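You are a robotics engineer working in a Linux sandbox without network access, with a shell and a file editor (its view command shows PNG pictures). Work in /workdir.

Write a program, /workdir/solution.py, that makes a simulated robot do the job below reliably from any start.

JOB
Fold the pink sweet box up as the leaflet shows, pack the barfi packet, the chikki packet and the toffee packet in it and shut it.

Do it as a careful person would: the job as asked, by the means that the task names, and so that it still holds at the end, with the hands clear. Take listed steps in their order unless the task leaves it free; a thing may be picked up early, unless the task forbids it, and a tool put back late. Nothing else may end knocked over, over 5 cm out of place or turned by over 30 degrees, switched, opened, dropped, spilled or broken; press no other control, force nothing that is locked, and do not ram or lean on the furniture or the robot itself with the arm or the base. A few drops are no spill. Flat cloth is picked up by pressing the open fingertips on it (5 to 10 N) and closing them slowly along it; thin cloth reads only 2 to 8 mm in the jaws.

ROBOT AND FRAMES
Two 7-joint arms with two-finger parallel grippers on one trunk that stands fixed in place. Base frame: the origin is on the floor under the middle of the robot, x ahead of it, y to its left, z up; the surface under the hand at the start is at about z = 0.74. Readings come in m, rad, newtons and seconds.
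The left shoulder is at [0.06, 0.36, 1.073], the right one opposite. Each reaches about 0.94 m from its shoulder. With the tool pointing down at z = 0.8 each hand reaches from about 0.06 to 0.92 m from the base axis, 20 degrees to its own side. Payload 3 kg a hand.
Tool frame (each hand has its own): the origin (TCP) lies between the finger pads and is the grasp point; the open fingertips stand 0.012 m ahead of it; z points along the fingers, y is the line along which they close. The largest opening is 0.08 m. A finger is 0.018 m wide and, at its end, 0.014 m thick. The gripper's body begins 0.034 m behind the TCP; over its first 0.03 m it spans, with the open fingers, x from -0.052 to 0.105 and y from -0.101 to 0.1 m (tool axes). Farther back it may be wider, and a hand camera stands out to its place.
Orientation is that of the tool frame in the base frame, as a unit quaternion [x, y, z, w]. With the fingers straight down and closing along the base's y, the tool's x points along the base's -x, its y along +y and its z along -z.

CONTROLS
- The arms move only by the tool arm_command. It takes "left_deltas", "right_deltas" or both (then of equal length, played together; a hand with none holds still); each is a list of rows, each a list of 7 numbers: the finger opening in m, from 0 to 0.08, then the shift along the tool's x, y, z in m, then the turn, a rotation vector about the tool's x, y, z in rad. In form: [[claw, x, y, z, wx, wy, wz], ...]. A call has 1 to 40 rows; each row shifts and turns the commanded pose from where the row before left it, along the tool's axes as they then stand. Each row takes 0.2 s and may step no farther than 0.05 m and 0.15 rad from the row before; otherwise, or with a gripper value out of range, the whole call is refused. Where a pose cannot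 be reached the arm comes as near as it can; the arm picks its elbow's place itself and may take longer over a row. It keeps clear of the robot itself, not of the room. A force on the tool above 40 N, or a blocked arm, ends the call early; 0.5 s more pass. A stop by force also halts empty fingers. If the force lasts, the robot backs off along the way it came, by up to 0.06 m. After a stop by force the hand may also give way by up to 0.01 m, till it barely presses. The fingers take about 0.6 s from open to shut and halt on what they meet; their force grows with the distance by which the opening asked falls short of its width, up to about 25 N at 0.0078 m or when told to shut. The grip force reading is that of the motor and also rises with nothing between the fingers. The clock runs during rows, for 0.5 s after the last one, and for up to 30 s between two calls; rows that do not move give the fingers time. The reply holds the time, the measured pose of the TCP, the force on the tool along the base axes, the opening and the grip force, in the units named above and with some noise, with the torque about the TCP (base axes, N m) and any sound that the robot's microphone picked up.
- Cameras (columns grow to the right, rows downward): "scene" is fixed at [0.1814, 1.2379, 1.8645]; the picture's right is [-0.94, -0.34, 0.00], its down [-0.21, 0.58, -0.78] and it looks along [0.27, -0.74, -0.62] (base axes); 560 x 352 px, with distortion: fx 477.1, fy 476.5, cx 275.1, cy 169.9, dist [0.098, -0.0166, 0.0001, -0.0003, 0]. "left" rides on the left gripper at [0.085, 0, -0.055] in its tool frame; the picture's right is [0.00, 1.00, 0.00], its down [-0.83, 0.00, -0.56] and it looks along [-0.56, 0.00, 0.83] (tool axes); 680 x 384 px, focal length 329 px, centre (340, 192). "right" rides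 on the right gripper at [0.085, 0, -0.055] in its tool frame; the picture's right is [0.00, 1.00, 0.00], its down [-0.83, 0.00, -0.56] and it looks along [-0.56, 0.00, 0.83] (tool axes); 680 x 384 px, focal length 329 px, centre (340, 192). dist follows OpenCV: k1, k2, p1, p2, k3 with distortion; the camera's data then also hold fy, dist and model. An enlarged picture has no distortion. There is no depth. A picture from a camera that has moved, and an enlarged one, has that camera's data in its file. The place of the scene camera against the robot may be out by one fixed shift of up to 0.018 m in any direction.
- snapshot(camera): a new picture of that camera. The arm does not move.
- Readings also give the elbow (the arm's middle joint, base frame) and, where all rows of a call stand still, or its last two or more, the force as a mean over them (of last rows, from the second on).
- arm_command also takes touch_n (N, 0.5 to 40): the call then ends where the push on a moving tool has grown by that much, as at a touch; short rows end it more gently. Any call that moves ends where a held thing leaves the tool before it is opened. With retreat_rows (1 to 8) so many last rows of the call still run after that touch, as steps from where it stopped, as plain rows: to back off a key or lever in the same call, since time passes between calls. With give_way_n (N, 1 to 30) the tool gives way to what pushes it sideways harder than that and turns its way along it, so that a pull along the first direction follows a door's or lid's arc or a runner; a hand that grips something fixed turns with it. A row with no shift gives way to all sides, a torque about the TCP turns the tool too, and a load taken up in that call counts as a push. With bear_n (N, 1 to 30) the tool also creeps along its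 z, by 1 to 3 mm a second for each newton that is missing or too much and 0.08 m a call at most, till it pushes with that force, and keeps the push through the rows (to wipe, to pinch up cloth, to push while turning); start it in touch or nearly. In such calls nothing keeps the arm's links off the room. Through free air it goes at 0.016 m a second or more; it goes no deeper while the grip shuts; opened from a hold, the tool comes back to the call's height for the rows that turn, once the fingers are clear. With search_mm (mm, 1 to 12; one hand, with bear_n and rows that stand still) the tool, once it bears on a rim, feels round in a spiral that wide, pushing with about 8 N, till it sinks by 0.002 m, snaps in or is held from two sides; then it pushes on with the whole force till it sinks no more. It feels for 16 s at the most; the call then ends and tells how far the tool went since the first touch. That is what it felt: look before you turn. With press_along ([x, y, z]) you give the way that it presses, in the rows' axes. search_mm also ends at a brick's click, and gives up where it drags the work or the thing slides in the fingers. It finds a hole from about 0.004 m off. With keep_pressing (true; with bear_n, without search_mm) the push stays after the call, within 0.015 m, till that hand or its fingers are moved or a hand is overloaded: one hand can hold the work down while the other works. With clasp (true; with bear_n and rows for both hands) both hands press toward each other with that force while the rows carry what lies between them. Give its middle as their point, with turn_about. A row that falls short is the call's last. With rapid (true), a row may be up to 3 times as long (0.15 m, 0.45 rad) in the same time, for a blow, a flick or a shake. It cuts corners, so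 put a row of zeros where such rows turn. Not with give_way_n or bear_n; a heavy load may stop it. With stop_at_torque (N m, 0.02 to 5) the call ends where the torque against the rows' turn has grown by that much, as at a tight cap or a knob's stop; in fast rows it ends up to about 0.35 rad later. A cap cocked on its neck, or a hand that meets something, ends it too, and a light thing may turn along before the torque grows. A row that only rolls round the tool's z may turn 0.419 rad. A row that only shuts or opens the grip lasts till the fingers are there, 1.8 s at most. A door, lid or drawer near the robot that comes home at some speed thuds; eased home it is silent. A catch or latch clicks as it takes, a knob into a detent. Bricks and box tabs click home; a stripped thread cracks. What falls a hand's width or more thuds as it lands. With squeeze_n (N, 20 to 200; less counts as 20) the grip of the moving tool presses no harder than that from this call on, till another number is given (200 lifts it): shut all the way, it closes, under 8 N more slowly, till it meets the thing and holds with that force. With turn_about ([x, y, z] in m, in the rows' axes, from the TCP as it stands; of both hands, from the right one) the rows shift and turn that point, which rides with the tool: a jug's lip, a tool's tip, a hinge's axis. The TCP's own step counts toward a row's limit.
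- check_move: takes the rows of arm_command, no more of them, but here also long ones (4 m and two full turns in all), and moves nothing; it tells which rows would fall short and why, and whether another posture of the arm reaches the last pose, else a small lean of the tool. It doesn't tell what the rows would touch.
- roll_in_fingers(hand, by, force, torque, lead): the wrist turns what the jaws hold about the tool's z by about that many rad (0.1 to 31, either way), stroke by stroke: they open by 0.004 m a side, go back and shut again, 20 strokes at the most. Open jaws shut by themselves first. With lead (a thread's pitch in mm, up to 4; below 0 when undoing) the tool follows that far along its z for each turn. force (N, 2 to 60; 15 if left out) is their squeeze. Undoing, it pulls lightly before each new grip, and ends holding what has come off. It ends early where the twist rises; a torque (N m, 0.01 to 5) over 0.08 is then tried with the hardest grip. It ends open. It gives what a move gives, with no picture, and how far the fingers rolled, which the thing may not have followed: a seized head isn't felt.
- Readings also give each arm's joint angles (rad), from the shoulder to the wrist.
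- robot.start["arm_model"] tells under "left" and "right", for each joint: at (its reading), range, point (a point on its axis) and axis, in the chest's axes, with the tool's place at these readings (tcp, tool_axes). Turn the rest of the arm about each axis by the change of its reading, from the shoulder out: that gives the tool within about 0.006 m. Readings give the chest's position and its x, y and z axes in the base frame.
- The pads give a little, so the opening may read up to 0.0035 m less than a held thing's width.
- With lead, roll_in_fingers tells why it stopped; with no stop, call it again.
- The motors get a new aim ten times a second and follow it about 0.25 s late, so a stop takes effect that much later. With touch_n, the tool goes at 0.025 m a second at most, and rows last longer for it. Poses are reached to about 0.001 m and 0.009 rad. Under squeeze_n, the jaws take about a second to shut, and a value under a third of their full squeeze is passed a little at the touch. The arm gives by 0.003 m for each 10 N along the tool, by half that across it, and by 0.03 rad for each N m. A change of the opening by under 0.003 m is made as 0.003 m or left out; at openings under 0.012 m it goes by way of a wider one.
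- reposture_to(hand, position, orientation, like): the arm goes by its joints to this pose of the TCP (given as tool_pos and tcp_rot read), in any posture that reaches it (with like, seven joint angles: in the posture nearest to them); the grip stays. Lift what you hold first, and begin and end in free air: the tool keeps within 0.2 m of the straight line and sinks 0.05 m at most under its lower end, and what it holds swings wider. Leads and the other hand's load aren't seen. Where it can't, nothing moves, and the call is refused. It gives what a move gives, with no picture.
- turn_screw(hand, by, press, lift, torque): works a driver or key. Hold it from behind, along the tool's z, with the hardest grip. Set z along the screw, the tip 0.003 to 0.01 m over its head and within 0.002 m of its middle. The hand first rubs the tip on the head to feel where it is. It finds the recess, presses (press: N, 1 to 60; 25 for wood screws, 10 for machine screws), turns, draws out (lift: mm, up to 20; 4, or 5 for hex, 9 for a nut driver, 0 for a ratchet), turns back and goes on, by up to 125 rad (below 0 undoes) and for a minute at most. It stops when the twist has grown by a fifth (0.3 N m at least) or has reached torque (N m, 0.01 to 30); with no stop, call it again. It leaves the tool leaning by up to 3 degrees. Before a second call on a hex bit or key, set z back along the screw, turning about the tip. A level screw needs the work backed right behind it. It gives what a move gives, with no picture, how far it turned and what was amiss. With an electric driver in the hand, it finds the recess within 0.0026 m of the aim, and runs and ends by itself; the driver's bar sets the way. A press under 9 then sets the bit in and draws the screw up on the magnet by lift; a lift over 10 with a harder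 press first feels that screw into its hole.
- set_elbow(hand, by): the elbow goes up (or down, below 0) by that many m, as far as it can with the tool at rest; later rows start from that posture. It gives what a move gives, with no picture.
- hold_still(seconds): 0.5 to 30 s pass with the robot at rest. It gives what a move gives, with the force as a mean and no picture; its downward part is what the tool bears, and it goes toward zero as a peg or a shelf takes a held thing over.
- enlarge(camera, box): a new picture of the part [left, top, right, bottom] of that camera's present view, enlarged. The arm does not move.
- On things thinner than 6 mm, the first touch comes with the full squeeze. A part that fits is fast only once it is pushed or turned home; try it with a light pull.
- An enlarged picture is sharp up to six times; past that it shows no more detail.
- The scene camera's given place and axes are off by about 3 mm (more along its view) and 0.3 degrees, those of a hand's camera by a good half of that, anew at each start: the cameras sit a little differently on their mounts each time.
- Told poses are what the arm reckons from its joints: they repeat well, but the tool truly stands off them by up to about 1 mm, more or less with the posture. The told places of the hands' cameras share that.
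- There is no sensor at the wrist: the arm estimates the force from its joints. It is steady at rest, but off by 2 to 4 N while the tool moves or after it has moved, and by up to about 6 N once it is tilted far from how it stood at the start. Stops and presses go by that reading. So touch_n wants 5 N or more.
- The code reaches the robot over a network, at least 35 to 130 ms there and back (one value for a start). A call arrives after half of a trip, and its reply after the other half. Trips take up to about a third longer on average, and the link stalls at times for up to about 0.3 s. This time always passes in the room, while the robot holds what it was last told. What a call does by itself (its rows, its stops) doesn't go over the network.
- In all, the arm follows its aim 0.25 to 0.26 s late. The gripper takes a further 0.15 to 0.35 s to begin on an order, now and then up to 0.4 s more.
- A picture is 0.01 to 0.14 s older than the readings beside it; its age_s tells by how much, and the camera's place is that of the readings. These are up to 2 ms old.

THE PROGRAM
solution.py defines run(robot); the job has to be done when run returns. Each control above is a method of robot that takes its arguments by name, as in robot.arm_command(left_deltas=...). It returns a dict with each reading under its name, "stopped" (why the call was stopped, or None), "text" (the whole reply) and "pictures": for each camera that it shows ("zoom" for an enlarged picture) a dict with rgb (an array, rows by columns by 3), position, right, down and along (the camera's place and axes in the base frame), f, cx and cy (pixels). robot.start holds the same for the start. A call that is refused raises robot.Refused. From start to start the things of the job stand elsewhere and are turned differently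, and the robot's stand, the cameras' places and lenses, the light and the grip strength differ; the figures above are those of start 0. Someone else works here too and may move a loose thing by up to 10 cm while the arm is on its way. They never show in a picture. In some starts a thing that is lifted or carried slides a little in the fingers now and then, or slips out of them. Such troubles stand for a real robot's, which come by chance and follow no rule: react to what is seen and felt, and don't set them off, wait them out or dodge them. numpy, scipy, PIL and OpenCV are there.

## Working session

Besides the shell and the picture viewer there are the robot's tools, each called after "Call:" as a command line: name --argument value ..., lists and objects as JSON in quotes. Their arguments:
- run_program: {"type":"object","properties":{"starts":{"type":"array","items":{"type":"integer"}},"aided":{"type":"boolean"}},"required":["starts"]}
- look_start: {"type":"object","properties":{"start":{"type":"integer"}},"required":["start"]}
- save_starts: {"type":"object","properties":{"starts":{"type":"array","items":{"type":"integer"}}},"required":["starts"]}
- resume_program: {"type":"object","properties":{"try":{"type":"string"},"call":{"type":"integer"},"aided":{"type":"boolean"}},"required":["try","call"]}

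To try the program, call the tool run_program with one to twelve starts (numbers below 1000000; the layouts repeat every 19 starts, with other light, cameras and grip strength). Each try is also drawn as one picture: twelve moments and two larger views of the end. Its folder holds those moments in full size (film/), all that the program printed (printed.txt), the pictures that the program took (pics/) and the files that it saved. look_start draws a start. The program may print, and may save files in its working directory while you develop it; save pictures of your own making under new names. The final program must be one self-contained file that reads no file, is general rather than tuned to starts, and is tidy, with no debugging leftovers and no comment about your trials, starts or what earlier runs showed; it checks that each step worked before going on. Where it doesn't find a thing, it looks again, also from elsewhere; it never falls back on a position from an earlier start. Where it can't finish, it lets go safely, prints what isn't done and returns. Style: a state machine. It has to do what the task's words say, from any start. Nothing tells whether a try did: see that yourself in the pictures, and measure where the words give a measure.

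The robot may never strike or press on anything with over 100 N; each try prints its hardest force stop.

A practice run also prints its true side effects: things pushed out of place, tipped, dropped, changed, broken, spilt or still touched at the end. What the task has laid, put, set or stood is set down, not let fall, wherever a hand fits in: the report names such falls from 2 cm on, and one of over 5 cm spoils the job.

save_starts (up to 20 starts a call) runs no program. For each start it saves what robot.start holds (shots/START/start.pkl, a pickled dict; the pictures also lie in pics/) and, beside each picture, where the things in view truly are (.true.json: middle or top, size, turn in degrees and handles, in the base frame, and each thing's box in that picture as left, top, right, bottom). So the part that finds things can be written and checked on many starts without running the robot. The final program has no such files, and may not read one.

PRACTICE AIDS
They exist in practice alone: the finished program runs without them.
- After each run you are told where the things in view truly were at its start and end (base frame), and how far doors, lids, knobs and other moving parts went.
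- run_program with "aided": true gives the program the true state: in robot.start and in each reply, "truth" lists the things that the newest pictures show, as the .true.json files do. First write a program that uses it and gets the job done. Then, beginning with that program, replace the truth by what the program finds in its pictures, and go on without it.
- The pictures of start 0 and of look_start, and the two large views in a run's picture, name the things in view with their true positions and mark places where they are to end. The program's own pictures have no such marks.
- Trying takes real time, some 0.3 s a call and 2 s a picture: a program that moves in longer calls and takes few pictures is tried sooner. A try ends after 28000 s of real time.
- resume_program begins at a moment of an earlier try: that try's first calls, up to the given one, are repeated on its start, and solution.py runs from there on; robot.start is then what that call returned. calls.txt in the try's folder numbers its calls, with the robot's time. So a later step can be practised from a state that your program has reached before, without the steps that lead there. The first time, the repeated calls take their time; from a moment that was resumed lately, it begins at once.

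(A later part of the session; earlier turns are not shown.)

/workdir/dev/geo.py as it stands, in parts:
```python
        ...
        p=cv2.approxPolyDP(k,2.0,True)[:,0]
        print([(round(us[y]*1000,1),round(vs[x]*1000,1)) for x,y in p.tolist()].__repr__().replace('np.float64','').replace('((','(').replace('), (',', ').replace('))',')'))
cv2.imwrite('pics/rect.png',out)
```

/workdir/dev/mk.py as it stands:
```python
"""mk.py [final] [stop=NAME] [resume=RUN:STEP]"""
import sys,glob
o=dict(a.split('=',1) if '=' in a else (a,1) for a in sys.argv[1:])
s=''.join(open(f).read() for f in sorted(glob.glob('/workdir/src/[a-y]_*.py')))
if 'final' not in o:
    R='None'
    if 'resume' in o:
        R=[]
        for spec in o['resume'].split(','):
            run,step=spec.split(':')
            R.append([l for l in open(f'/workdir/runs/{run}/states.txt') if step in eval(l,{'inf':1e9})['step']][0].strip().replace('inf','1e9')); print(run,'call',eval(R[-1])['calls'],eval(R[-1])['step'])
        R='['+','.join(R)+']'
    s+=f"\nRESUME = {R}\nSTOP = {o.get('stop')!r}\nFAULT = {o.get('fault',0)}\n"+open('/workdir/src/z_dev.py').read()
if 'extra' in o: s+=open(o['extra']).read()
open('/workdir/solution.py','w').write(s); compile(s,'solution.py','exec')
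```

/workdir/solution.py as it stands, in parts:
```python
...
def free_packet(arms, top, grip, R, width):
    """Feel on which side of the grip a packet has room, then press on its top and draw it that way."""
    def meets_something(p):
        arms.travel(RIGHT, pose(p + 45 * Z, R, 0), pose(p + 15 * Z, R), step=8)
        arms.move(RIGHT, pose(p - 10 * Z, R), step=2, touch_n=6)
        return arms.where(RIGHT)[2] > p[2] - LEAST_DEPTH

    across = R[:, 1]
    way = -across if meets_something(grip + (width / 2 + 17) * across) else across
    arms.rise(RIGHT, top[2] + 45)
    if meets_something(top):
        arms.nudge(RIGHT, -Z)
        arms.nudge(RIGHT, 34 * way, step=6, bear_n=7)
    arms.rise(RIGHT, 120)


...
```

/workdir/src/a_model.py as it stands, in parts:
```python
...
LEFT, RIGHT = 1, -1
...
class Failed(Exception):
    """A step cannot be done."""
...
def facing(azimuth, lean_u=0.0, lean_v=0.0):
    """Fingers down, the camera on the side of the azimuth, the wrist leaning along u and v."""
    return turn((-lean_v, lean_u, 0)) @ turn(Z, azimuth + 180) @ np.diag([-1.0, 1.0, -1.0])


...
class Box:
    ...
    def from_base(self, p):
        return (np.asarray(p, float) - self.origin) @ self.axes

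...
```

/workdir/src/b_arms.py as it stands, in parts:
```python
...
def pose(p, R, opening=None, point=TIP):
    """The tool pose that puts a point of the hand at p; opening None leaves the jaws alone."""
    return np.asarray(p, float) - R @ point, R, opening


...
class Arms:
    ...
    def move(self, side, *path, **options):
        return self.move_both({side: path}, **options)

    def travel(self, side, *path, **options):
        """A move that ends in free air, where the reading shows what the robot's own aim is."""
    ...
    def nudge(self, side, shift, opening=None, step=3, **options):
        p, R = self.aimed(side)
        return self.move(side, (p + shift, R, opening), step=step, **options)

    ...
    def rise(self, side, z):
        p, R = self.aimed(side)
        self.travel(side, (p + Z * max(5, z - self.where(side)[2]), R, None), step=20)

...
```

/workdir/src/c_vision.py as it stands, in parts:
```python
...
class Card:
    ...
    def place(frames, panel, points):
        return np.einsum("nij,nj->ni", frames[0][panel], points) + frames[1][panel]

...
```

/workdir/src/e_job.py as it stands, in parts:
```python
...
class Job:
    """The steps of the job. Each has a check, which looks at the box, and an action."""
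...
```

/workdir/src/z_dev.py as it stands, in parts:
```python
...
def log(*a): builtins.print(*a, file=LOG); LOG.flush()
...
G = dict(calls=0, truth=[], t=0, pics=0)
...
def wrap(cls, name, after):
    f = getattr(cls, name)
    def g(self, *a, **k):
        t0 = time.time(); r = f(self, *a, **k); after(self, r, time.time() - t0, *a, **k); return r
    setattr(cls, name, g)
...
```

```bash
cd /workdir && grep -h "!!\|== pack" runs/049_start31/log.txt runs/049_start35/log.txt | cut -c1-120; python3 dev/mk.py "resume=049_start31:pack the chikki,049_start35:pack the chikki" "stop=next"
```

```text
== pack the barfi packet #408 t=675
== pack the chikki packet #439 t=722
!! pack the chikki packet: the fingers had no room beside the chikki packet
== pack the toffee packet #491 t=808
!! The box is packed and shut.
== pack the barfi packet #402 t=674
== pack the chikki packet #433 t=720
!! pack the chikki packet: the fingers had no room beside the chikki packet
== pack the toffee packet #485 t=805
!! The box is packed and shut.
049_start31 call 439 pack the chikki packet
049_start35 call 433 pack the chikki packet
```

Call:
resume_program --try "049_start31" --call 439 --aided true

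```text
start 31: the program ran to its end; ended at 821 s after 59 calls; force stops 0; side effects: none; picture: runs/076_start31/film.png
truly, at the start (base frame, m): pink sweet box middle [0.421, 0.148, 0.741], turned -83.0 degrees; barfi packet middle [0.682, -0.28, 0.758], turned 98.0 degrees; pink sweet box inside top [0.425, 0.148, 0.743], turned -83.0 degrees; chikki packet middle [0.598, -0.291, 0.758], turned 98.0 degrees; toffee packet middle [0.513, -0.302, 0.758], turned 98.0 degrees; sweets board middle [0.598, -0.291, 0.745], turned 98.0 degrees; pink sweet box back wall middle [0.51, 0.159, 0.741], turned to -0.0 degrees (shut 90.0, open 0.0); pink sweet box right inner wall middle [0.447, -0.057, 0.741], turned to 0.0 degrees (shut 90.0, open 0.0); pink sweet box lid middle [0.597, 0.17, 0.741], turned to -0.0 degrees (shut 90.0, open 0.0); pink sweet box right back ear middle [0.523, 0.046, 0.741], turned to 0.0 degrees (shut 90.0, open 0.0); pink sweet box right lid wing middle [0.61, 0.063, 0.741], turned to 0.0 degrees (shut 90.0, open 0.0); pink sweet box right outer wall middle [0.437, 0.02, 0.741], turned to -0.0 degrees (shut 90.0, open 0.0); pink sweet box left back ear middle [0.494, 0.272, 0.741], turned to 0.0 degrees (shut 90.0, open 0.0); pink sweet box right wall top middle [0.442, -0.019, 0.741], turned to 0.0 degrees (shut 90.0, open 0.0); pink sweet box left lid wing middle [0.583, 0.277, 0.741], turned to 0.0 degrees (shut 90.0, open 0.0); pink sweet box tuck flap middle [0.681, 0.181, 0.741], turned to -0.0 degrees (shut 90.0, open 0.0)
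truly, at the end (base frame, m): pink sweet box middle [0.56, 0.168, 0.741], turned -89.0 degrees; barfi packet middle [0.568, 0.165, 0.751], turned 90.0 degrees; pink sweet box inside top [0.564, 0.168, 0.743], turned -89.0 degrees; chikki packet middle [0.566, 0.171, 0.767], turned 91.0 degrees; pink sweet box left lid wing middle [0.65, 0.251, 0.858], turned to 90.7 degrees (shut 90.0, open 0.0); pink sweet box right lid wing middle [0.653, 0.088, 0.858], turned to 90.9 degrees (shut 90.0, open 0.0); pink sweet box right wall top middle [0.562, 0.078, 0.813], turned to 89.7 degrees (shut 90.0, open 0.0); pink sweet box left wall top middle [0.558, 0.258, 0.813], turned to 89.3 degrees (shut 90.0, open 0.0); pink sweet box right outer wall middle [0.562, 0.074, 0.777], turned to 89.6 degrees (shut 90.0, open 0.0); pink sweet box left outer wall middle [0.558, 0.261, 0.777], turned to 89.6 degrees (shut 90.0, open 0.0); pink sweet box right inner wall middle [0.562, 0.081, 0.778], turned to 89.8 degrees (shut 90.0, open 0.0); pink sweet box left back ear middle [0.589, 0.258, 0.776], turned to 89.5 degrees (shut 90.0, open 0.0); pink sweet box left inner wall middle [0.558, 0.254, 0.778], turned to 90.1 degrees (shut 90.0, open 0.0); pink sweet box right front ear middle [0.531, 0.077, 0.776], turned to 89.5 degrees (shut 90.0, open 0.0); pink sweet box left front ear middle [0.528, 0.257, 0.776], turned to 89.5 degrees (shut 90.0, open 0.0); pink sweet box tuck flap middle [0.708, 0.171, 0.888], turned to 69.2 degrees (shut 90.0, open 0.0)
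truly, parts that move: pink sweet box back wall turns from 90 (shut) to 0 (open) degrees: -0 at the start, -0 to 148.3 on the way, 88.9 at the end; pink sweet box right inner wall turns from 90 (shut) to 0 (open) degrees: 0 at the start, 0 to 101.8 on the way, 89.8 at the end; pink sweet box lid turns from 90 (shut) to 0 (open) degrees: -0 at the start, -105.4 to 9 on the way, -64 at the end; pink sweet box right back ear turns from 90 (shut) to 0 (open) degrees: 0 at the start, -27.8 to 146.7 on the way, 89.5 at the end; pink sweet box right lid wing turns from 90 (shut) to 0 (open) degrees: 0 at the start, -1.5 to 155.6 on the way, 90.9 at the end; pink sweet box right outer wall turns from 90 (shut) to 0 (open) degrees: -0 at the start, -0.1 to 90.4 on the way, 89.6 at the end; pink sweet box left back ear turns from 90 (shut) to 0 (open) degrees: 0 at the start, -27.8 to 148 on the way, 89.5 at the end; pink sweet box right wall top turns from 90 (shut) to 0 (open) degrees: 0 at the start, -0.3 to 99.4 on the way, 89.7 at the end
pack the chikki packet: the chikki packet has been moved
The box is packed and shut.
```

Call:
resume_program --try "049_start35" --call 433 --aided true

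```text
start 35: the program ran to its end; ended at 803 s after 50 calls; force stops 0; side effects: none; picture: runs/077_start35/film.png
truly, at the start (base frame, m): pink sweet box middle [0.422, 0.163, 0.741], turned -70.0 degrees; barfi packet middle [0.586, -0.14, 0.758], turned 177.0 degrees; pink sweet box inside top [0.426, 0.164, 0.743], turned -70.0 degrees; chikki packet middle [0.582, -0.225, 0.758], turned 177.0 degrees; toffee packet middle [0.578, -0.31, 0.758], turned 177.0 degrees; pink sweet box tuck flap middle [0.668, 0.252, 0.741], turned to -0.0 degrees (shut 90.0, open 0.0); pink sweet box lid middle [0.589, 0.224, 0.741], turned to -0.0 degrees (shut 90.0, open 0.0); pink sweet box right lid wing middle [0.625, 0.122, 0.741], turned to 0.0 degrees (shut 90.0, open 0.0); sweets board middle [0.582, -0.225, 0.745], turned 177.0 degrees; pink sweet box left lid wing middle [0.551, 0.325, 0.741], turned to 0.0 degrees (shut 90.0, open 0.0); pink sweet box back wall middle [0.506, 0.194, 0.741], turned to -0.0 degrees (shut 90.0, open 0.0); sweet box leaflet middle [0.839, 0.044, 0.873], turned -93.0 degrees; pink sweet box right back ear middle [0.544, 0.086, 0.741], turned to 0.0 degrees (shut 90.0, open 0.0); pink sweet box left back ear middle [0.466, 0.3, 0.741], turned to 0.0 degrees (shut 90.0, open 0.0); pink sweet box right inner wall middle [0.492, -0.031, 0.741], turned to 0.0 degrees (shut 90.0, open 0.0); pink sweet box right wall top middle [0.479, 0.005, 0.741], turned to 0.0 degrees (shut 90.0, open 0.0)
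truly, at the end (base frame, m): pink sweet box middle [0.531, 0.168, 0.741], turned -91.0 degrees; barfi packet middle [0.538, 0.165, 0.751], turned 88.0 degrees; pink sweet box inside top [0.535, 0.168, 0.743], turned -91.0 degrees; chikki packet middle [0.537, 0.17, 0.767], turned 89.0 degrees; pink sweet box right lid wing middle [0.622, 0.085, 0.858], turned to 90.6 degrees (shut 90.0, open 0.0); pink sweet box left lid wing middle [0.623, 0.249, 0.858], turned to 90.9 degrees (shut 90.0, open 0.0); pink sweet box right wall top middle [0.53, 0.078, 0.813], turned to 89.5 degrees (shut 90.0, open 0.0); pink sweet box left wall top middle [0.532, 0.258, 0.813], turned to 90.3 degrees (shut 90.0, open 0.0); pink sweet box right outer wall middle [0.53, 0.075, 0.777], turned to 89.6 degrees (shut 90.0, open 0.0); pink sweet box left outer wall middle [0.532, 0.262, 0.777], turned to 89.6 degrees (shut 90.0, open 0.0); pink sweet box right inner wall middle [0.53, 0.082, 0.778], turned to 90.0 degrees (shut 90.0, open 0.0); pink sweet box left inner wall middle [0.532, 0.254, 0.778], turned to 89.1 degrees (shut 90.0, open 0.0); pink sweet box left back ear middle [0.562, 0.258, 0.776], turned to 89.5 degrees (shut 90.0, open 0.0); pink sweet box right front ear middle [0.5, 0.078, 0.776], turned to 89.5 degrees (shut 90.0, open 0.0); pink sweet box left front ear middle [0.502, 0.259, 0.776], turned to 89.5 degrees (shut 90.0, open 0.0); pink sweet box tuck flap middle [0.679, 0.167, 0.887], turned to 69.7 degrees (shut 90.0, open 0.0)
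truly, parts that move: pink sweet box tuck flap turns from 90 (shut) to 0 (open) degrees: -0 at the start, -0 to 129.3 on the way, 69.7 at the end; pink sweet box lid turns from 90 (shut) to 0 (open) degrees: -0 at the start, -106.2 to 9.2 on the way, -65.2 at the end; pink sweet box right lid wing turns from 90 (shut) to 0 (open) degrees: 0 at the start, -1.5 to 154 on the way, 90.6 at the end; pink sweet box left lid wing turns from 90 (shut) to 0 (open) degrees: 0 at the start, -1.5 to 154.4 on the way, 90.9 at the end; pink sweet box back wall turns from 90 (shut) to 0 (open) degrees: -0 at the start, -0 to 148.3 on the way, 89.2 at the end; pink sweet box right back ear turns from 90 (shut) to 0 (open) degrees: 0 at the start, -27.8 to 146.8 on the way, 89.5 at the end; pink sweet box left back ear turns from 90 (shut) to 0 (open) degrees: 0 at the start, -27.8 to 149.6 on the way, 89.5 at the end; pink sweet box right inner wall turns from 90 (shut) to 0 (open) degrees: 0 at the start, 0 to 105.1 on the way, 90 at the end
pack the chikki packet: the chikki packet has been moved
The box is packed and shut.
```

```bash
cd /workdir && cat > dev/x_crowd.py <<'E'

_pick = Job.pick; G["picks"] = 0
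def _pick2(job, packet, place, offset, pitch):
    G["picks"] += 1
    if G["picks"] != 2: return _pick(job, packet, place, offset, pitch)
    arms = job.arms; azimuth = (place[3] - 70) % 180 + 70 - arms.box.yaw; R = facing(azimuth); top = arms.box.from_base(place[:3])
    other = arms.box.from_base(1000 * np.array([t for t in G["seen"].values() if t["name"].startswith("toffee")][0]["centre"]))
    d = (other - top) * (1, 1, 0); s = np.sign(d @ R[:, 1]); shift = d - s * R[:, 1] * 52
    log("  crowd", d, shift, s)
    arms.travel(RIGHT, pose(top + 45 * Z, R, 0), pose(top + 15 * Z, R), step=8)
    arms.move(RIGHT, pose(top - 8 * Z, R), step=2, touch_n=6); arms.nudge(RIGHT, -Z); arms.nudge(RIGHT, shift, step=6, bear_n=7); arms.rise(RIGHT, 120)
    raise Failed("forced crowding")
Job.pick = _pick2
G["seen"] = {}
wrap(Job, "picture", lambda job, r, dt, side: G["seen"].update({t["name"]: t for t in G["truth"]}))
E
python3 dev/mk.py "resume=049_start31:pack the chikki,049_start35:pack the chikki" "stop=next" extra=dev/x_crowd.py
```

```text
049_start31 call 439 pack the chikki packet
049_start35 call 433 pack the chikki packet
```

Call:
resume_program --try "049_start35" --call 433 --aided true

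```text
start 35: the program ran to its end; ended at 893 s after 108 calls; force stops 0; side effects: none; picture: runs/078_start35/film.png
truly, at the start (base frame, m): pink sweet box middle [0.422, 0.163, 0.741], turned -70.0 degrees; barfi packet middle [0.586, -0.14, 0.758], turned 177.0 degrees; pink sweet box inside top [0.426, 0.164, 0.743], turned -70.0 degrees; chikki packet middle [0.582, -0.225, 0.758], turned 177.0 degrees; toffee packet middle [0.578, -0.31, 0.758], turned 177.0 degrees; pink sweet box tuck flap middle [0.668, 0.252, 0.741], turned to -0.0 degrees (shut 90.0, open 0.0); pink sweet box lid middle [0.589, 0.224, 0.741], turned to -0.0 degrees (shut 90.0, open 0.0); pink sweet box right lid wing middle [0.625, 0.122, 0.741], turned to 0.0 degrees (shut 90.0, open 0.0); sweets board middle [0.582, -0.225, 0.745], turned 177.0 degrees; pink sweet box left lid wing middle [0.551, 0.325, 0.741], turned to 0.0 degrees (shut 90.0, open 0.0); pink sweet box back wall middle [0.506, 0.194, 0.741], turned to -0.0 degrees (shut 90.0, open 0.0); sweet box leaflet middle [0.839, 0.044, 0.873], turned -93.0 degrees; pink sweet box right back ear middle [0.544, 0.086, 0.741], turned to 0.0 degrees (shut 90.0, open 0.0); pink sweet box left back ear middle [0.466, 0.3, 0.741], turned to 0.0 degrees (shut 90.0, open 0.0); pink sweet box right inner wall middle [0.492, -0.031, 0.741], turned to 0.0 degrees (shut 90.0, open 0.0); pink sweet box right wall top middle [0.479, 0.005, 0.741], turned to 0.0 degrees (shut 90.0, open 0.0)
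truly, at the end (base frame, m): pink sweet box middle [0.531, 0.168, 0.741], turned -91.0 degrees; barfi packet middle [0.538, 0.164, 0.751], turned 88.0 degrees; pink sweet box inside top [0.535, 0.168, 0.743], turned -91.0 degrees; chikki packet middle [0.537, 0.169, 0.767], turned 89.0 degrees; pink sweet box right lid wing middle [0.622, 0.085, 0.858], turned to 90.6 degrees (shut 90.0, open 0.0); pink sweet box left lid wing middle [0.623, 0.249, 0.858], turned to 90.9 degrees (shut 90.0, open 0.0); pink sweet box right wall top middle [0.53, 0.078, 0.813], turned to 89.5 degrees (shut 90.0, open 0.0); pink sweet box left wall top middle [0.532, 0.258, 0.813], turned to 90.3 degrees (shut 90.0, open 0.0); pink sweet box right outer wall middle [0.53, 0.075, 0.777], turned to 89.6 degrees (shut 90.0, open 0.0); pink sweet box left outer wall middle [0.532, 0.262, 0.777], turned to 89.6 degrees (shut 90.0, open 0.0); pink sweet box right inner wall middle [0.53, 0.082, 0.778], turned to 90.0 degrees (shut 90.0, open 0.0); pink sweet box left inner wall middle [0.532, 0.254, 0.778], turned to 89.1 degrees (shut 90.0, open 0.0); pink sweet box left back ear middle [0.562, 0.258, 0.776], turned to 89.5 degrees (shut 90.0, open 0.0); pink sweet box right front ear middle [0.5, 0.078, 0.776], turned to 89.5 degrees (shut 90.0, open 0.0); pink sweet box left front ear middle [0.502, 0.259, 0.776], turned to 89.5 degrees (shut 90.0, open 0.0); pink sweet box tuck flap middle [0.679, 0.167, 0.887], turned to 69.7 degrees (shut 90.0, open 0.0)
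truly, parts that move: pink sweet box tuck flap turns from 90 (shut) to 0 (open) degrees: -0 at the start, -0 to 69.7 on the way, 69.7 at the end; pink sweet box lid turns from 90 (shut) to 0 (open) degrees: -0 at the start, -65.2 to -0 on the way, -65.2 at the end; pink sweet box right lid wing turns from 90 (shut) to 0 (open) degrees: 0 at the start, 0 to 90.6 on the way, 90.6 at the end; pink sweet box left lid wing turns from 90 (shut) to 0 (open) degrees: 0 at the start, 0 to 90.9 on the way, 90.9 at the end; pink sweet box back wall turns from 90 (shut) to 0 (open) degrees: -0 at the start, -0 to 89.2 on the way, 89.2 at the end; pink sweet box right back ear turns from 90 (shut) to 0 (open) degrees: 0 at the start, 0 to 89.5 on the way, 89.5 at the end; pink sweet box left back ear turns from 90 (shut) to 0 (open) degrees: 0 at the start, 0 to 89.5 on the way, 89.5 at the end; pink sweet box right inner wall turns from 90 (shut) to 0 (open) degrees: 0 at the start, 0 to 90 on the way, 90 at the end
pack the chikki packet: the chikki packet has been moved
pack the chikki packet: forced crowding
pack the chikki packet: the fingers had no room beside the chikki packet
The box is packed and shut.
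```

Call:
resume_program --try "049_start31" --call 439 --aided true

```text
start 31: the program ran to its end; ended at 907 s after 107 calls; force stops 0; side effects: none; picture: runs/079_start31/film.png
truly, at the start (base frame, m): pink sweet box middle [0.421, 0.148, 0.741], turned -83.0 degrees; barfi packet middle [0.682, -0.28, 0.758], turned 98.0 degrees; pink sweet box inside top [0.425, 0.148, 0.743], turned -83.0 degrees; chikki packet middle [0.598, -0.291, 0.758], turned 98.0 degrees; toffee packet middle [0.513, -0.302, 0.758], turned 98.0 degrees; sweets board middle [0.598, -0.291, 0.745], turned 98.0 degrees; pink sweet box back wall middle [0.51, 0.159, 0.741], turned to -0.0 degrees (shut 90.0, open 0.0); pink sweet box right inner wall middle [0.447, -0.057, 0.741], turned to 0.0 degrees (shut 90.0, open 0.0); pink sweet box lid middle [0.597, 0.17, 0.741], turned to -0.0 degrees (shut 90.0, open 0.0); pink sweet box right back ear middle [0.523, 0.046, 0.741], turned to 0.0 degrees (shut 90.0, open 0.0); pink sweet box right lid wing middle [0.61, 0.063, 0.741], turned to 0.0 degrees (shut 90.0, open 0.0); pink sweet box right outer wall middle [0.437, 0.02, 0.741], turned to -0.0 degrees (shut 90.0, open 0.0); pink sweet box left back ear middle [0.494, 0.272, 0.741], turned to 0.0 degrees (shut 90.0, open 0.0); pink sweet box right wall top middle [0.442, -0.019, 0.741], turned to 0.0 degrees (shut 90.0, open 0.0); pink sweet box left lid wing middle [0.583, 0.277, 0.741], turned to 0.0 degrees (shut 90.0, open 0.0); pink sweet box tuck flap middle [0.681, 0.181, 0.741], turned to -0.0 degrees (shut 90.0, open 0.0)
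truly, at the end (base frame, m): pink sweet box middle [0.56, 0.168, 0.741], turned -89.0 degrees; barfi packet middle [0.568, 0.165, 0.751], turned 90.0 degrees; pink sweet box inside top [0.564, 0.168, 0.743], turned -89.0 degrees; chikki packet middle [0.567, 0.169, 0.767], turned 91.0 degrees; pink sweet box left lid wing middle [0.65, 0.251, 0.858], turned to 90.7 degrees (shut 90.0, open 0.0); pink sweet box right lid wing middle [0.653, 0.088, 0.858], turned to 90.9 degrees (shut 90.0, open 0.0); pink sweet box right wall top middle [0.562, 0.078, 0.813], turned to 89.7 degrees (shut 90.0, open 0.0); pink sweet box left wall top middle [0.558, 0.258, 0.813], turned to 89.3 degrees (shut 90.0, open 0.0); pink sweet box right outer wall middle [0.562, 0.074, 0.777], turned to 89.6 degrees (shut 90.0, open 0.0); pink sweet box left outer wall middle [0.558, 0.261, 0.777], turned to 89.6 degrees (shut 90.0, open 0.0); pink sweet box right inner wall middle [0.562, 0.081, 0.778], turned to 89.8 degrees (shut 90.0, open 0.0); pink sweet box left back ear middle [0.589, 0.258, 0.776], turned to 89.5 degrees (shut 90.0, open 0.0); pink sweet box left inner wall middle [0.558, 0.254, 0.778], turned to 90.1 degrees (shut 90.0, open 0.0); pink sweet box right front ear middle [0.531, 0.077, 0.776], turned to 89.5 degrees (shut 90.0, open 0.0); pink sweet box left front ear middle [0.528, 0.257, 0.776], turned to 89.5 degrees (shut 90.0, open 0.0); pink sweet box tuck flap middle [0.708, 0.171, 0.888], turned to 69.2 degrees (shut 90.0, open 0.0)
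truly, parts that move: pink sweet box back wall turns from 90 (shut) to 0 (open) degrees: -0 at the start, -0 to 88.9 on the way, 88.9 at the end; pink sweet box right inner wall turns from 90 (shut) to 0 (open) degrees: 0 at the start, 0 to 89.8 on the way, 89.8 at the end; pink sweet box lid turns from 90 (shut) to 0 (open) degrees: -0 at the start, -64 to -0 on the way, -64 at the end; pink sweet box right back ear turns from 90 (shut) to 0 (open) degrees: 0 at the start, 0 to 89.5 on the way, 89.5 at the end; pink sweet box right lid wing turns from 90 (shut) to 0 (open) degrees: 0 at the start, 0 to 90.9 on the way, 90.9 at the end; pink sweet box right outer wall turns from 90 (shut) to 0 (open) degrees: -0 at the start, -0 to 89.6 on the way, 89.6 at the end; pink sweet box left back ear turns from 90 (shut) to 0 (open) degrees: 0 at the start, 0 to 89.5 on the way, 89.5 at the end; pink sweet box right wall top turns from 90 (shut) to 0 (open) degrees: 0 at the start, 0 to 89.7 on the way, 89.7 at the end
pack the chikki packet: the chikki packet has been moved
pack the chikki packet: forced crowding
pack the chikki packet: the fingers had no room beside the chikki packet
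The box is packed and shut.
```

```bash
cd /workdir && for r in 078_start35 079_start31; do grep -v "look#" runs/$r/log.txt | sed -E 's/np.float64//; s/array//' | cut -c1-110 | awk '/fit#/{n++; if(n%3!=0) next} {print}'; done
```

```text
== pack the chikki packet #433 t=720
  fit#440 chikki 1.00 [ 585.8 -224.1  762.6  176.9] (([ -4.2, -28.1,  -3.4]), (-0.1), 0)
!! pack the chikki packet: the chikki packet has been moved
  fit#460 chikki 0.98 [ 601.3 -170.8  762.3  176.7] (([ 4.3,  1.2, -3.7]), (-0.3), 0)
  crowd [ -21.5 -139.5   -0. ] [-19.2 -87.5   0. ] -1.0
!! pack the chikki packet: forced crowding
  fit#483 chikki 1.00 [ 581.3 -259.1  763.3  176.6] (([ 3.3, -0.1, -2.7]), (-0.4), 0)
!! pack the chikki packet: the fingers had no room beside the chikki packet
  fit#511 chikki 1.00 [ 583.9 -225.3  761.9   -2.9] (([ 3.9,  0.7, -4.1]), (0.1), 0)
!! The box is packed and shut.
== pack the chikki packet #439 t=722
  fit#446 chikki 0.24 [ 597.4 -288.7  756.4   96.8] (([-49.6,   7.3,  -9.6]), (-0.2), 0)
!! pack the chikki packet: the chikki packet has been moved
  crowd [-148.8    0.4   -0. ] [-97.1   6.    0. ] -1.0
!! pack the chikki packet: forced crowding
  fit#485 chikki 0.99 [ 569.  -294.4  760.5   92.2] (([ 1. , -0.4, -5.5]), (0.2), 0)
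  fit#493 chikki 0.98 [ 568.6 -296.3  762.5   92.2] (([ 0.6, -2.3, -3.5]), (0.2), 0)
!! pack the chikki packet: the fingers had no room beside the chikki packet
  fit#521 chikki 1.00 [ 602.1 -294.3  762.5   92.2] (([ 0.1, -2.3, -3.5]), (0.2), 0)
!! The box is packed and shut.
```

```bash
cd /workdir && python3 dev/mk.py "resume=049_start35:pack the chikki" "stop=next" extra=dev/x_crowd.py && sed -i 's/    across = R\[:, 1\]/    across = -R[:, 1]/' solution.py && grep -n "across = " solution.py
```

```text
049_start35 call 433 pack the chikki packet
1078:    across = -R[:, 1]
```

Call:
resume_program --try "049_start35" --call 433 --aided true

```text
start 35: the program ran to its end; ended at 886 s after 101 calls; force stops 0; side effects: none; picture: runs/080_start35/film.png
truly, at the start (base frame, m): pink sweet box middle [0.422, 0.163, 0.741], turned -70.0 degrees; barfi packet middle [0.586, -0.14, 0.758], turned 177.0 degrees; pink sweet box inside top [0.426, 0.164, 0.743], turned -70.0 degrees; chikki packet middle [0.582, -0.225, 0.758], turned 177.0 degrees; toffee packet middle [0.578, -0.31, 0.758], turned 177.0 degrees; pink sweet box tuck flap middle [0.668, 0.252, 0.741], turned to -0.0 degrees (shut 90.0, open 0.0); pink sweet box lid middle [0.589, 0.224, 0.741], turned to -0.0 degrees (shut 90.0, open 0.0); pink sweet box right lid wing middle [0.625, 0.122, 0.741], turned to 0.0 degrees (shut 90.0, open 0.0); sweets board middle [0.582, -0.225, 0.745], turned 177.0 degrees; pink sweet box left lid wing middle [0.551, 0.325, 0.741], turned to 0.0 degrees (shut 90.0, open 0.0); pink sweet box back wall middle [0.506, 0.194, 0.741], turned to -0.0 degrees (shut 90.0, open 0.0); sweet box leaflet middle [0.839, 0.044, 0.873], turned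 -93.0 degrees; pink sweet box right back ear middle [0.544, 0.086, 0.741], turned to 0.0 degrees (shut 90.0, open 0.0); pink sweet box left back ear middle [0.466, 0.3, 0.741], turned to 0.0 degrees (shut 90.0, open 0.0); pink sweet box right inner wall middle [0.492, -0.031, 0.741], turned to 0.0 degrees (shut 90.0, open 0.0); pink sweet box right wall top middle [0.479, 0.005, 0.741], turned to 0.0 degrees (shut 90.0, open 0.0)
truly, at the end (base frame, m): pink sweet box middle [0.531, 0.168, 0.741], turned -91.0 degrees; barfi packet middle [0.538, 0.165, 0.751], turned 88.0 degrees; pink sweet box inside top [0.535, 0.168, 0.743], turned -91.0 degrees; chikki packet middle [0.537, 0.17, 0.767], turned 89.0 degrees; pink sweet box right lid wing middle [0.622, 0.085, 0.858], turned to 90.6 degrees (shut 90.0, open 0.0); pink sweet box left lid wing middle [0.623, 0.249, 0.858], turned to 90.9 degrees (shut 90.0, open 0.0); pink sweet box right wall top middle [0.53, 0.078, 0.813], turned to 89.5 degrees (shut 90.0, open 0.0); pink sweet box left wall top middle [0.532, 0.258, 0.813], turned to 90.3 degrees (shut 90.0, open 0.0); pink sweet box right outer wall middle [0.53, 0.075, 0.777], turned to 89.6 degrees (shut 90.0, open 0.0); pink sweet box left outer wall middle [0.532, 0.262, 0.777], turned to 89.6 degrees (shut 90.0, open 0.0); pink sweet box right inner wall middle [0.53, 0.082, 0.778], turned to 90.0 degrees (shut 90.0, open 0.0); pink sweet box left inner wall middle [0.532, 0.254, 0.778], turned to 89.1 degrees (shut 90.0, open 0.0); pink sweet box left back ear middle [0.562, 0.258, 0.776], turned to 89.5 degrees (shut 90.0, open 0.0); pink sweet box right front ear middle [0.5, 0.078, 0.776], turned to 89.5 degrees (shut 90.0, open 0.0); pink sweet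 box left front ear middle [0.502, 0.259, 0.776], turned to 89.5 degrees (shut 90.0, open 0.0); pink sweet box tuck flap middle [0.679, 0.167, 0.887], turned to 69.7 degrees (shut 90.0, open 0.0)
truly, parts that move: pink sweet box tuck flap turns from 90 (shut) to 0 (open) degrees: -0 at the start, -0 to 69.7 on the way, 69.7 at the end; pink sweet box lid turns from 90 (shut) to 0 (open) degrees: -0 at the start, -65.2 to -0 on the way, -65.2 at the end; pink sweet box right lid wing turns from 90 (shut) to 0 (open) degrees: 0 at the start, 0 to 90.6 on the way, 90.6 at the end; pink sweet box left lid wing turns from 90 (shut) to 0 (open) degrees: 0 at the start, 0 to 90.9 on the way, 90.9 at the end; pink sweet box back wall turns from 90 (shut) to 0 (open) degrees: -0 at the start, -0 to 89.2 on the way, 89.2 at the end; pink sweet box right back ear turns from 90 (shut) to 0 (open) degrees: 0 at the start, 0 to 89.5 on the way, 89.5 at the end; pink sweet box left back ear turns from 90 (shut) to 0 (open) degrees: 0 at the start, 0 to 89.5 on the way, 89.5 at the end; pink sweet box right inner wall turns from 90 (shut) to 0 (open) degrees: 0 at the start, 0 to 90 on the way, 90 at the end
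pack the chikki packet: the chikki packet has been moved
pack the chikki packet: forced crowding
pack the chikki packet: the fingers had no room beside the chikki packet
The box is packed and shut.
```

```bash
cd /workdir && python3 dev/mk.py final && cp solution.py dev/final_081.py && rm -rf dev/src_081 && cp -r src dev/src_081 && diff dev/final_072.py solution.py | head -90
```

```text
60c60
< HINGE_U, EAR_V, WALL_V = 54.0, 90.0, 93.3
---
> HINGE_U, EAR_V = 54.0, 90.0
184,186d183
<     def torque(self, side):
<         return self.reading(side, "ft_torque") @ self.box.axes
< 
367,371d363
<     def on_level(self, pixels, z):
<         """Where the rays through these pixels meet a level plane."""
<         rays = np.insert((pixels - self.centre) / self.focal, 2, 1, axis=-1) @ self.axes
<         return self.position + rays * (z - self.position[2]) / np.minimum(rays[..., 2:], -1e-3)
< 
1076,1079c1068,1081
< def drag_packet(arms, top, R, shift):
<     """Press the shut fingers on a packet's top and draw it aside."""
<     arms.travel(RIGHT, pose(top + 45 * Z, R, 0), pose(top + 15 * Z, R), step=8)
<     if arms.move(RIGHT, pose(top - 8 * Z, R), step=2, touch_n=6):
---
> LEAST_DEPTH = 7  # how far below a packet's top the fingertips have to get
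> 
> 
> def free_packet(arms, top, grip, R, width):
>     """Feel on which side of the grip a packet has room, then press on its top and draw it that way."""
>     def meets_something(p):
>         arms.travel(RIGHT, pose(p + 45 * Z, R, 0), pose(p + 15 * Z, R), step=8)
>         arms.move(RIGHT, pose(p - 10 * Z, R), step=2, touch_n=6)
>         return arms.where(RIGHT)[2] > p[2] - LEAST_DEPTH
> 
>     across = R[:, 1]
>     way = -across if meets_something(grip + (width / 2 + 17) * across) else across
>     arms.rise(RIGHT, top[2] + 45)
>     if meets_something(top):
1081c1083
<         arms.nudge(RIGHT, shift, step=6, bear_n=7)
---
>         arms.nudge(RIGHT, 34 * way, step=6, bear_n=7)
1100c1102
< TRIES = 7
---
> TRIES = 10
1478d1479
<         free = arms.torque(RIGHT)
1480,1482c1481
<         if arms.where(RIGHT)[2] > p[2] - 6:
<             arms.bear_down(RIGHT, 8, rounds=1)
<             away = np.sign(np.cross(arms.torque(RIGHT) - free, Z) @ R[:, 1]) * R[:, 1]
---
>         if arms.where(RIGHT)[2] - 9 * abs(sin(pitch)) > p[2] - LEAST_DEPTH:
1485c1484
<             drag_packet(arms, top, facing(azimuth), 22 * away)
---
>             free_packet(arms, top, p, facing(azimuth), packet.width)
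```

```bash
cd /workdir; cmp solution.py dev/final_081.py && echo same; wc solution.py; ls | head -100; cat dev/chk.py
```

```text
same
 1557  9202 73933 solution.py
dev
keep
pics
runs
shots
solution.py
src
start0
import sys,glob,json,cv2,numpy as np
rows=[]
for d in sys.argv[1:]:
    F=sorted(glob.glob(f'/workdir/runs/{d}/pics/*_left.png'),key=lambda f:int(f.split('/')[-1].split('_')[0]))
    top=[]
    for f in F[10:]:
        j=json.load(open(f[:-4]+'.json')); p=j['position']; a=j['along']
        if abs(p[2]-1.03)<0.006 and a[0]>0.2 and abs(a[1])<0.1: top.append(f)
    T=[cv2.resize(cv2.imread(f)[70:300,190:490],(208,160),interpolation=cv2.INTER_AREA) for f in top[-5:]]
    T+=[np.zeros((160,208,3),np.uint8)]*(5-len(T))
    T=T[:4] if len(top)<5 else T[1:]
    T.append(cv2.resize(cv2.imread(F[-1])[60:330,170:520],(208,160),interpolation=cv2.INTER_AREA))
    r=np.hstack(T); cv2.putText(r,d,(3,14),0,0.5,(0,255,255),1); rows.append(r); print(d,len(top))
cv2.imwrite('/workdir/pics/m.png',np.vstack(rows))
```

Call:
run_program --starts '[300,301,302,303,304,305,306,307,308,309]'

```text
start 300: the program ran to its end; ended at 959 s after 576 calls; force stops 0; side effects: none; picture: runs/081_start300/film.png
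truly, at the start (base frame, m): pink sweet box middle [0.467, 0.102, 0.741], turned -76.0 degrees; barfi packet middle [0.707, -0.167, 0.758], turned 177.0 degrees; pink sweet box inside top [0.471, 0.103, 0.743], turned -76.0 degrees; chikki packet middle [0.702, -0.252, 0.758], turned 177.0 degrees; toffee packet middle [0.698, -0.337, 0.758], turned 177.0 degrees; pink sweet box left outer wall middle [0.436, 0.227, 0.741], turned to -0.0 degrees (shut 90.0, open 0.0); pink sweet box left back ear middle [0.525, 0.234, 0.741], turned to 0.0 degrees (shut 90.0, open 0.0); pink sweet box left wall top middle [0.426, 0.265, 0.741], turned to 0.0 degrees (shut 90.0, open 0.0); pink sweet box back wall middle [0.554, 0.124, 0.741], turned to -0.0 degrees (shut 90.0, open 0.0); pink sweet box left front ear middle [0.354, 0.191, 0.741], turned to -0.0 degrees (shut 90.0, open 0.0); pink sweet box left inner wall middle [0.417, 0.302, 0.741], turned to 0.0 degrees (shut 90.0, open 0.0); pink sweet box front wall middle [0.381, 0.08, 0.741], turned to -0.0 degrees (shut 90.0, open 0.0); pink sweet box left lid wing middle [0.613, 0.25, 0.741], turned to 0.0 degrees (shut 90.0, open 0.0); pink sweet box lid middle [0.639, 0.145, 0.741], turned to -0.0 degrees (shut 90.0, open 0.0); pink sweet box right back ear middle [0.58, 0.013, 0.741], turned to 0.0 degrees (shut 90.0, open 0.0); pink sweet box right outer wall middle [0.498, -0.023, 0.741], turned to -0.0 degrees (shut 90.0, open 0.0)
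truly, at the end (base frame, m): pink sweet box right wall top middle [0.561, 0.072, 0.813], turned to 88.8 degrees (shut 90.0, open 0.0); pink sweet box left wall top middle [0.546, 0.252, 0.813], turned to 89.6 degrees (shut 90.0, open 0.0); pink sweet box right lid wing middle [0.562, 0.08, 0.784], turned to 89.7 degrees (shut 90.0, open 0.0); pink sweet box right outer wall middle [0.561, 0.069, 0.777], turned to 89.6 degrees (shut 90.0, open 0.0); pink sweet box left lid wing middle [0.548, 0.244, 0.784], turned to 89.6 degrees (shut 90.0, open 0.0); pink sweet box left outer wall middle [0.546, 0.255, 0.777], turned to 89.6 degrees (shut 90.0, open 0.0); pink sweet box right inner wall middle [0.56, 0.076, 0.778], turned to 90.6 degrees (shut 90.0, open 0.0); pink sweet box left inner wall middle [0.546, 0.248, 0.778], turned to 89.8 degrees (shut 90.0, open 0.0); pink sweet box lid middle [0.554, 0.162, 0.81], turned to 91.5 degrees (shut 90.0, open 0.0); pink sweet box back wall middle [0.606, 0.166, 0.777], turned to 91.0 degrees (shut 90.0, open 0.0); pink sweet box front wall middle [0.499, 0.157, 0.777], turned to 89.3 degrees (shut 90.0, open 0.0); pink sweet box tuck flap middle [0.502, 0.158, 0.776], turned to 88.1 degrees (shut 90.0, open 0.0); sweets board middle [0.702, -0.252, 0.745], turned 177.0 degrees; sweet box leaflet middle [0.946, 0.094, 0.873], turned -96.0 degrees
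truly, parts that move: pink sweet box left outer wall turns from 90 (shut) to 0 (open) degrees: -0 at the start, -0 to 90.4 on the way, 89.6 at the end; pink sweet box left back ear turns from 90 (shut) to 0 (open) degrees: 0 at the start, -28.5 to 146.2 on the way, 89.5 at the end; pink sweet box left wall top turns from 90 (shut) to 0 (open) degrees: 0 at the start, 0 to 99 on the way, 89.6 at the end; pink sweet box back wall turns from 90 (shut) to 0 (open) degrees: -0 at the start, -0 to 148.5 on the way, 91 at the end; pink sweet box left front ear turns from 90 (shut) to 0 (open) degrees: -0 at the start, -14.7 to 146.1 on the way, 89.5 at the end; pink sweet box left inner wall turns from 90 (shut) to 0 (open) degrees: 0 at the start, 0 to 104.1 on the way, 89.8 at the end; pink sweet box front wall turns from 90 (shut) to 0 (open) degrees: -0 at the start, -0 to 143.5 on the way, 89.3 at the end; pink sweet box left lid wing turns from 90 (shut) to 0 (open) degrees: 0 at the start, -1.5 to 152.5 on the way, 89.6 at the end
roll the left wall: the side panel has not come up
The box is packed and shut.

start 301: the program ran to its end; ended at 900 s after 557 calls; force stops 0; side effects: none; picture: runs/081_start301/film.png
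truly, at the start (base frame, m): pink sweet box middle [0.422, 0.163, 0.741], turned -70.0 degrees; barfi packet middle [0.586, -0.14, 0.758], turned 177.0 degrees; pink sweet box inside top [0.426, 0.164, 0.743], turned -70.0 degrees; chikki packet middle [0.582, -0.225, 0.758], turned 177.0 degrees; toffee packet middle [0.578, -0.31, 0.758], turned 177.0 degrees; pink sweet box back wall middle [0.506, 0.194, 0.741], turned to -0.0 degrees (shut 90.0, open 0.0); pink sweet box left back ear middle [0.466, 0.3, 0.741], turned to 0.0 degrees (shut 90.0, open 0.0); pink sweet box lid middle [0.589, 0.224, 0.741], turned to -0.0 degrees (shut 90.0, open 0.0); pink sweet box left outer wall middle [0.378, 0.284, 0.741], turned to -0.0 degrees (shut 90.0, open 0.0); pink sweet box left lid wing middle [0.551, 0.325, 0.741], turned to 0.0 degrees (shut 90.0, open 0.0); pink sweet box right back ear middle [0.544, 0.086, 0.741], turned to 0.0 degrees (shut 90.0, open 0.0); pink sweet box left wall top middle [0.364, 0.321, 0.741], turned to 0.0 degrees (shut 90.0, open 0.0); pink sweet box front wall middle [0.338, 0.132, 0.741], turned to 0.0 degrees (shut 90.0, open 0.0); pink sweet box right lid wing middle [0.625, 0.122, 0.741], turned to 0.0 degrees (shut 90.0, open 0.0); pink sweet box right outer wall middle [0.466, 0.042, 0.741], turned to -0.0 degrees (shut 90.0, open 0.0); pink sweet box left front ear middle [0.3, 0.24, 0.741], turned to -0.0 degrees (shut 90.0, open 0.0)
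truly, at the end (base frame, m): pink sweet box right wall top middle [0.533, 0.076, 0.813], turned to 89.0 degrees (shut 90.0, open 0.0); pink sweet box left wall top middle [0.517, 0.256, 0.813], turned to 90.2 degrees (shut 90.0, open 0.0); pink sweet box right lid wing middle [0.534, 0.085, 0.784], turned to 90.6 degrees (shut 90.0, open 0.0); pink sweet box right outer wall middle [0.533, 0.073, 0.777], turned to 89.6 degrees (shut 90.0, open 0.0); pink sweet box left lid wing middle [0.519, 0.248, 0.784], turned to 90.1 degrees (shut 90.0, open 0.0); pink sweet box left outer wall middle [0.516, 0.259, 0.777], turned to 89.6 degrees (shut 90.0, open 0.0); pink sweet box right inner wall middle [0.533, 0.08, 0.778], turned to 90.4 degrees (shut 90.0, open 0.0); pink sweet box left inner wall middle [0.517, 0.252, 0.778], turned to 89.2 degrees (shut 90.0, open 0.0); pink sweet box lid middle [0.525, 0.166, 0.81], turned to 91.5 degrees (shut 90.0, open 0.0); pink sweet box back wall middle [0.578, 0.171, 0.777], turned to 91.0 degrees (shut 90.0, open 0.0); pink sweet box front wall middle [0.471, 0.161, 0.777], turned to 89.3 degrees (shut 90.0, open 0.0); pink sweet box tuck flap middle [0.474, 0.162, 0.776], turned to 88.1 degrees (shut 90.0, open 0.0); sweets board middle [0.582, -0.225, 0.745], turned 177.0 degrees; sweet box leaflet middle [0.839, 0.044, 0.873], turned -93.0 degrees
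truly, parts that move: pink sweet box back wall turns from 90 (shut) to 0 (open) degrees: -0 at the start, -0 to 148.3 on the way, 91 at the end; pink sweet box left back ear turns from 90 (shut) to 0 (open) degrees: 0 at the start, -27.8 to 149 on the way, 89.5 at the end; pink sweet box lid turns from 90 (shut) to 0 (open) degrees: -0 at the start, -105.3 to 91.5 on the way, 91.5 at the end; pink sweet box left outer wall turns from 90 (shut) to 0 (open) degrees: -0 at the start, -0 to 90.4 on the way, 89.6 at the end; pink sweet box left lid wing turns from 90 (shut) to 0 (open) degrees: 0 at the start, -1.4 to 153.3 on the way, 90.1 at the end; pink sweet box right back ear turns from 90 (shut) to 0 (open) degrees: 0 at the start, -27.8 to 148.7 on the way, 89.5 at the end; pink sweet box left wall top turns from 90 (shut) to 0 (open) degrees: 0 at the start, 0 to 99.4 on the way, 90.2 at the end; pink sweet box front wall turns from 90 (shut) to 0 (open) degrees: 0 at the start, 0 to 141.4 on the way, 89.3 at the end
The box is packed and shut.

start 302: the program ran to its end; ended at 965 s after 592 calls; force stops 2, the hardest at 43 N; side effects: none; picture: runs/081_start302/film.png
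truly, at the start (base frame, m): pink sweet box middle [0.508, 0.132, 0.741], turned -109.0 degrees; barfi packet middle [0.49, -0.208, 0.758], turned -139.0 degrees; pink sweet box inside top [0.512, 0.131, 0.743], turned -109.0 degrees; chikki packet middle [0.545, -0.272, 0.758], turned -139.0 degrees; toffee packet middle [0.601, -0.336, 0.758], turned -139.0 degrees; pink sweet box back wall middle [0.593, 0.103, 0.741], turned to -0.0 degrees (shut 90.0, open 0.0); sweets board middle [0.545, -0.272, 0.745], turned -139.0 degrees; pink sweet box right back ear middle [0.555, -0.004, 0.741], turned to 0.0 degrees (shut 90.0, open 0.0); pink sweet box right outer wall middle [0.467, 0.01, 0.741], turned to -0.0 degrees (shut 90.0, open 0.0); pink sweet box front wall middle [0.423, 0.16, 0.741], turned to 0.0 degrees (shut 90.0, open 0.0); pink sweet box left back ear middle [0.628, 0.212, 0.741], turned to 0.0 degrees (shut 90.0, open 0.0); pink sweet box lid middle [0.676, 0.075, 0.741], turned to -0.0 degrees (shut 90.0, open 0.0); pink sweet box left outer wall middle [0.549, 0.254, 0.741], turned to -0.0 degrees (shut 90.0, open 0.0); pink sweet box right front ear middle [0.388, 0.052, 0.741], turned to -0.0 degrees (shut 90.0, open 0.0); pink sweet box right wall top middle [0.454, -0.027, 0.741], turned to 0.0 degrees (shut 90.0, open 0.0); pink sweet box right lid wing middle [0.641, -0.027, 0.741], turned to 0.0 degrees (shut 90.0, open 0.0)
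truly, at the end (base frame, m): pink sweet box right wall top middle [0.55, 0.075, 0.813], turned to 88.8 degrees (shut 90.0, open 0.0); pink sweet box left wall top middle [0.544, 0.255, 0.813], turned to 89.7 degrees (shut 90.0, open 0.0); pink sweet box right lid wing middle [0.551, 0.083, 0.784], turned to 90.0 degrees (shut 90.0, open 0.0); pink sweet box right outer wall middle [0.55, 0.072, 0.777], turned to 89.6 degrees (shut 90.0, open 0.0); pink sweet box left lid wing middle [0.546, 0.247, 0.784], turned to 90.3 degrees (shut 90.0, open 0.0); pink sweet box left outer wall middle [0.543, 0.259, 0.777], turned to 89.6 degrees (shut 90.0, open 0.0); pink sweet box right inner wall middle [0.549, 0.079, 0.778], turned to 90.6 degrees (shut 90.0, open 0.0); pink sweet box left inner wall middle [0.544, 0.252, 0.778], turned to 89.7 degrees (shut 90.0, open 0.0); pink sweet box lid middle [0.547, 0.165, 0.81], turned to 91.5 degrees (shut 90.0, open 0.0); pink sweet box back wall middle [0.6, 0.167, 0.777], turned to 91.0 degrees (shut 90.0, open 0.0); pink sweet box front wall middle [0.492, 0.163, 0.777], turned to 89.3 degrees (shut 90.0, open 0.0); sweets board middle [0.545, -0.272, 0.745], turned -139.0 degrees; sweet box leaflet middle [0.929, -0.017, 0.873], turned -105.0 degrees
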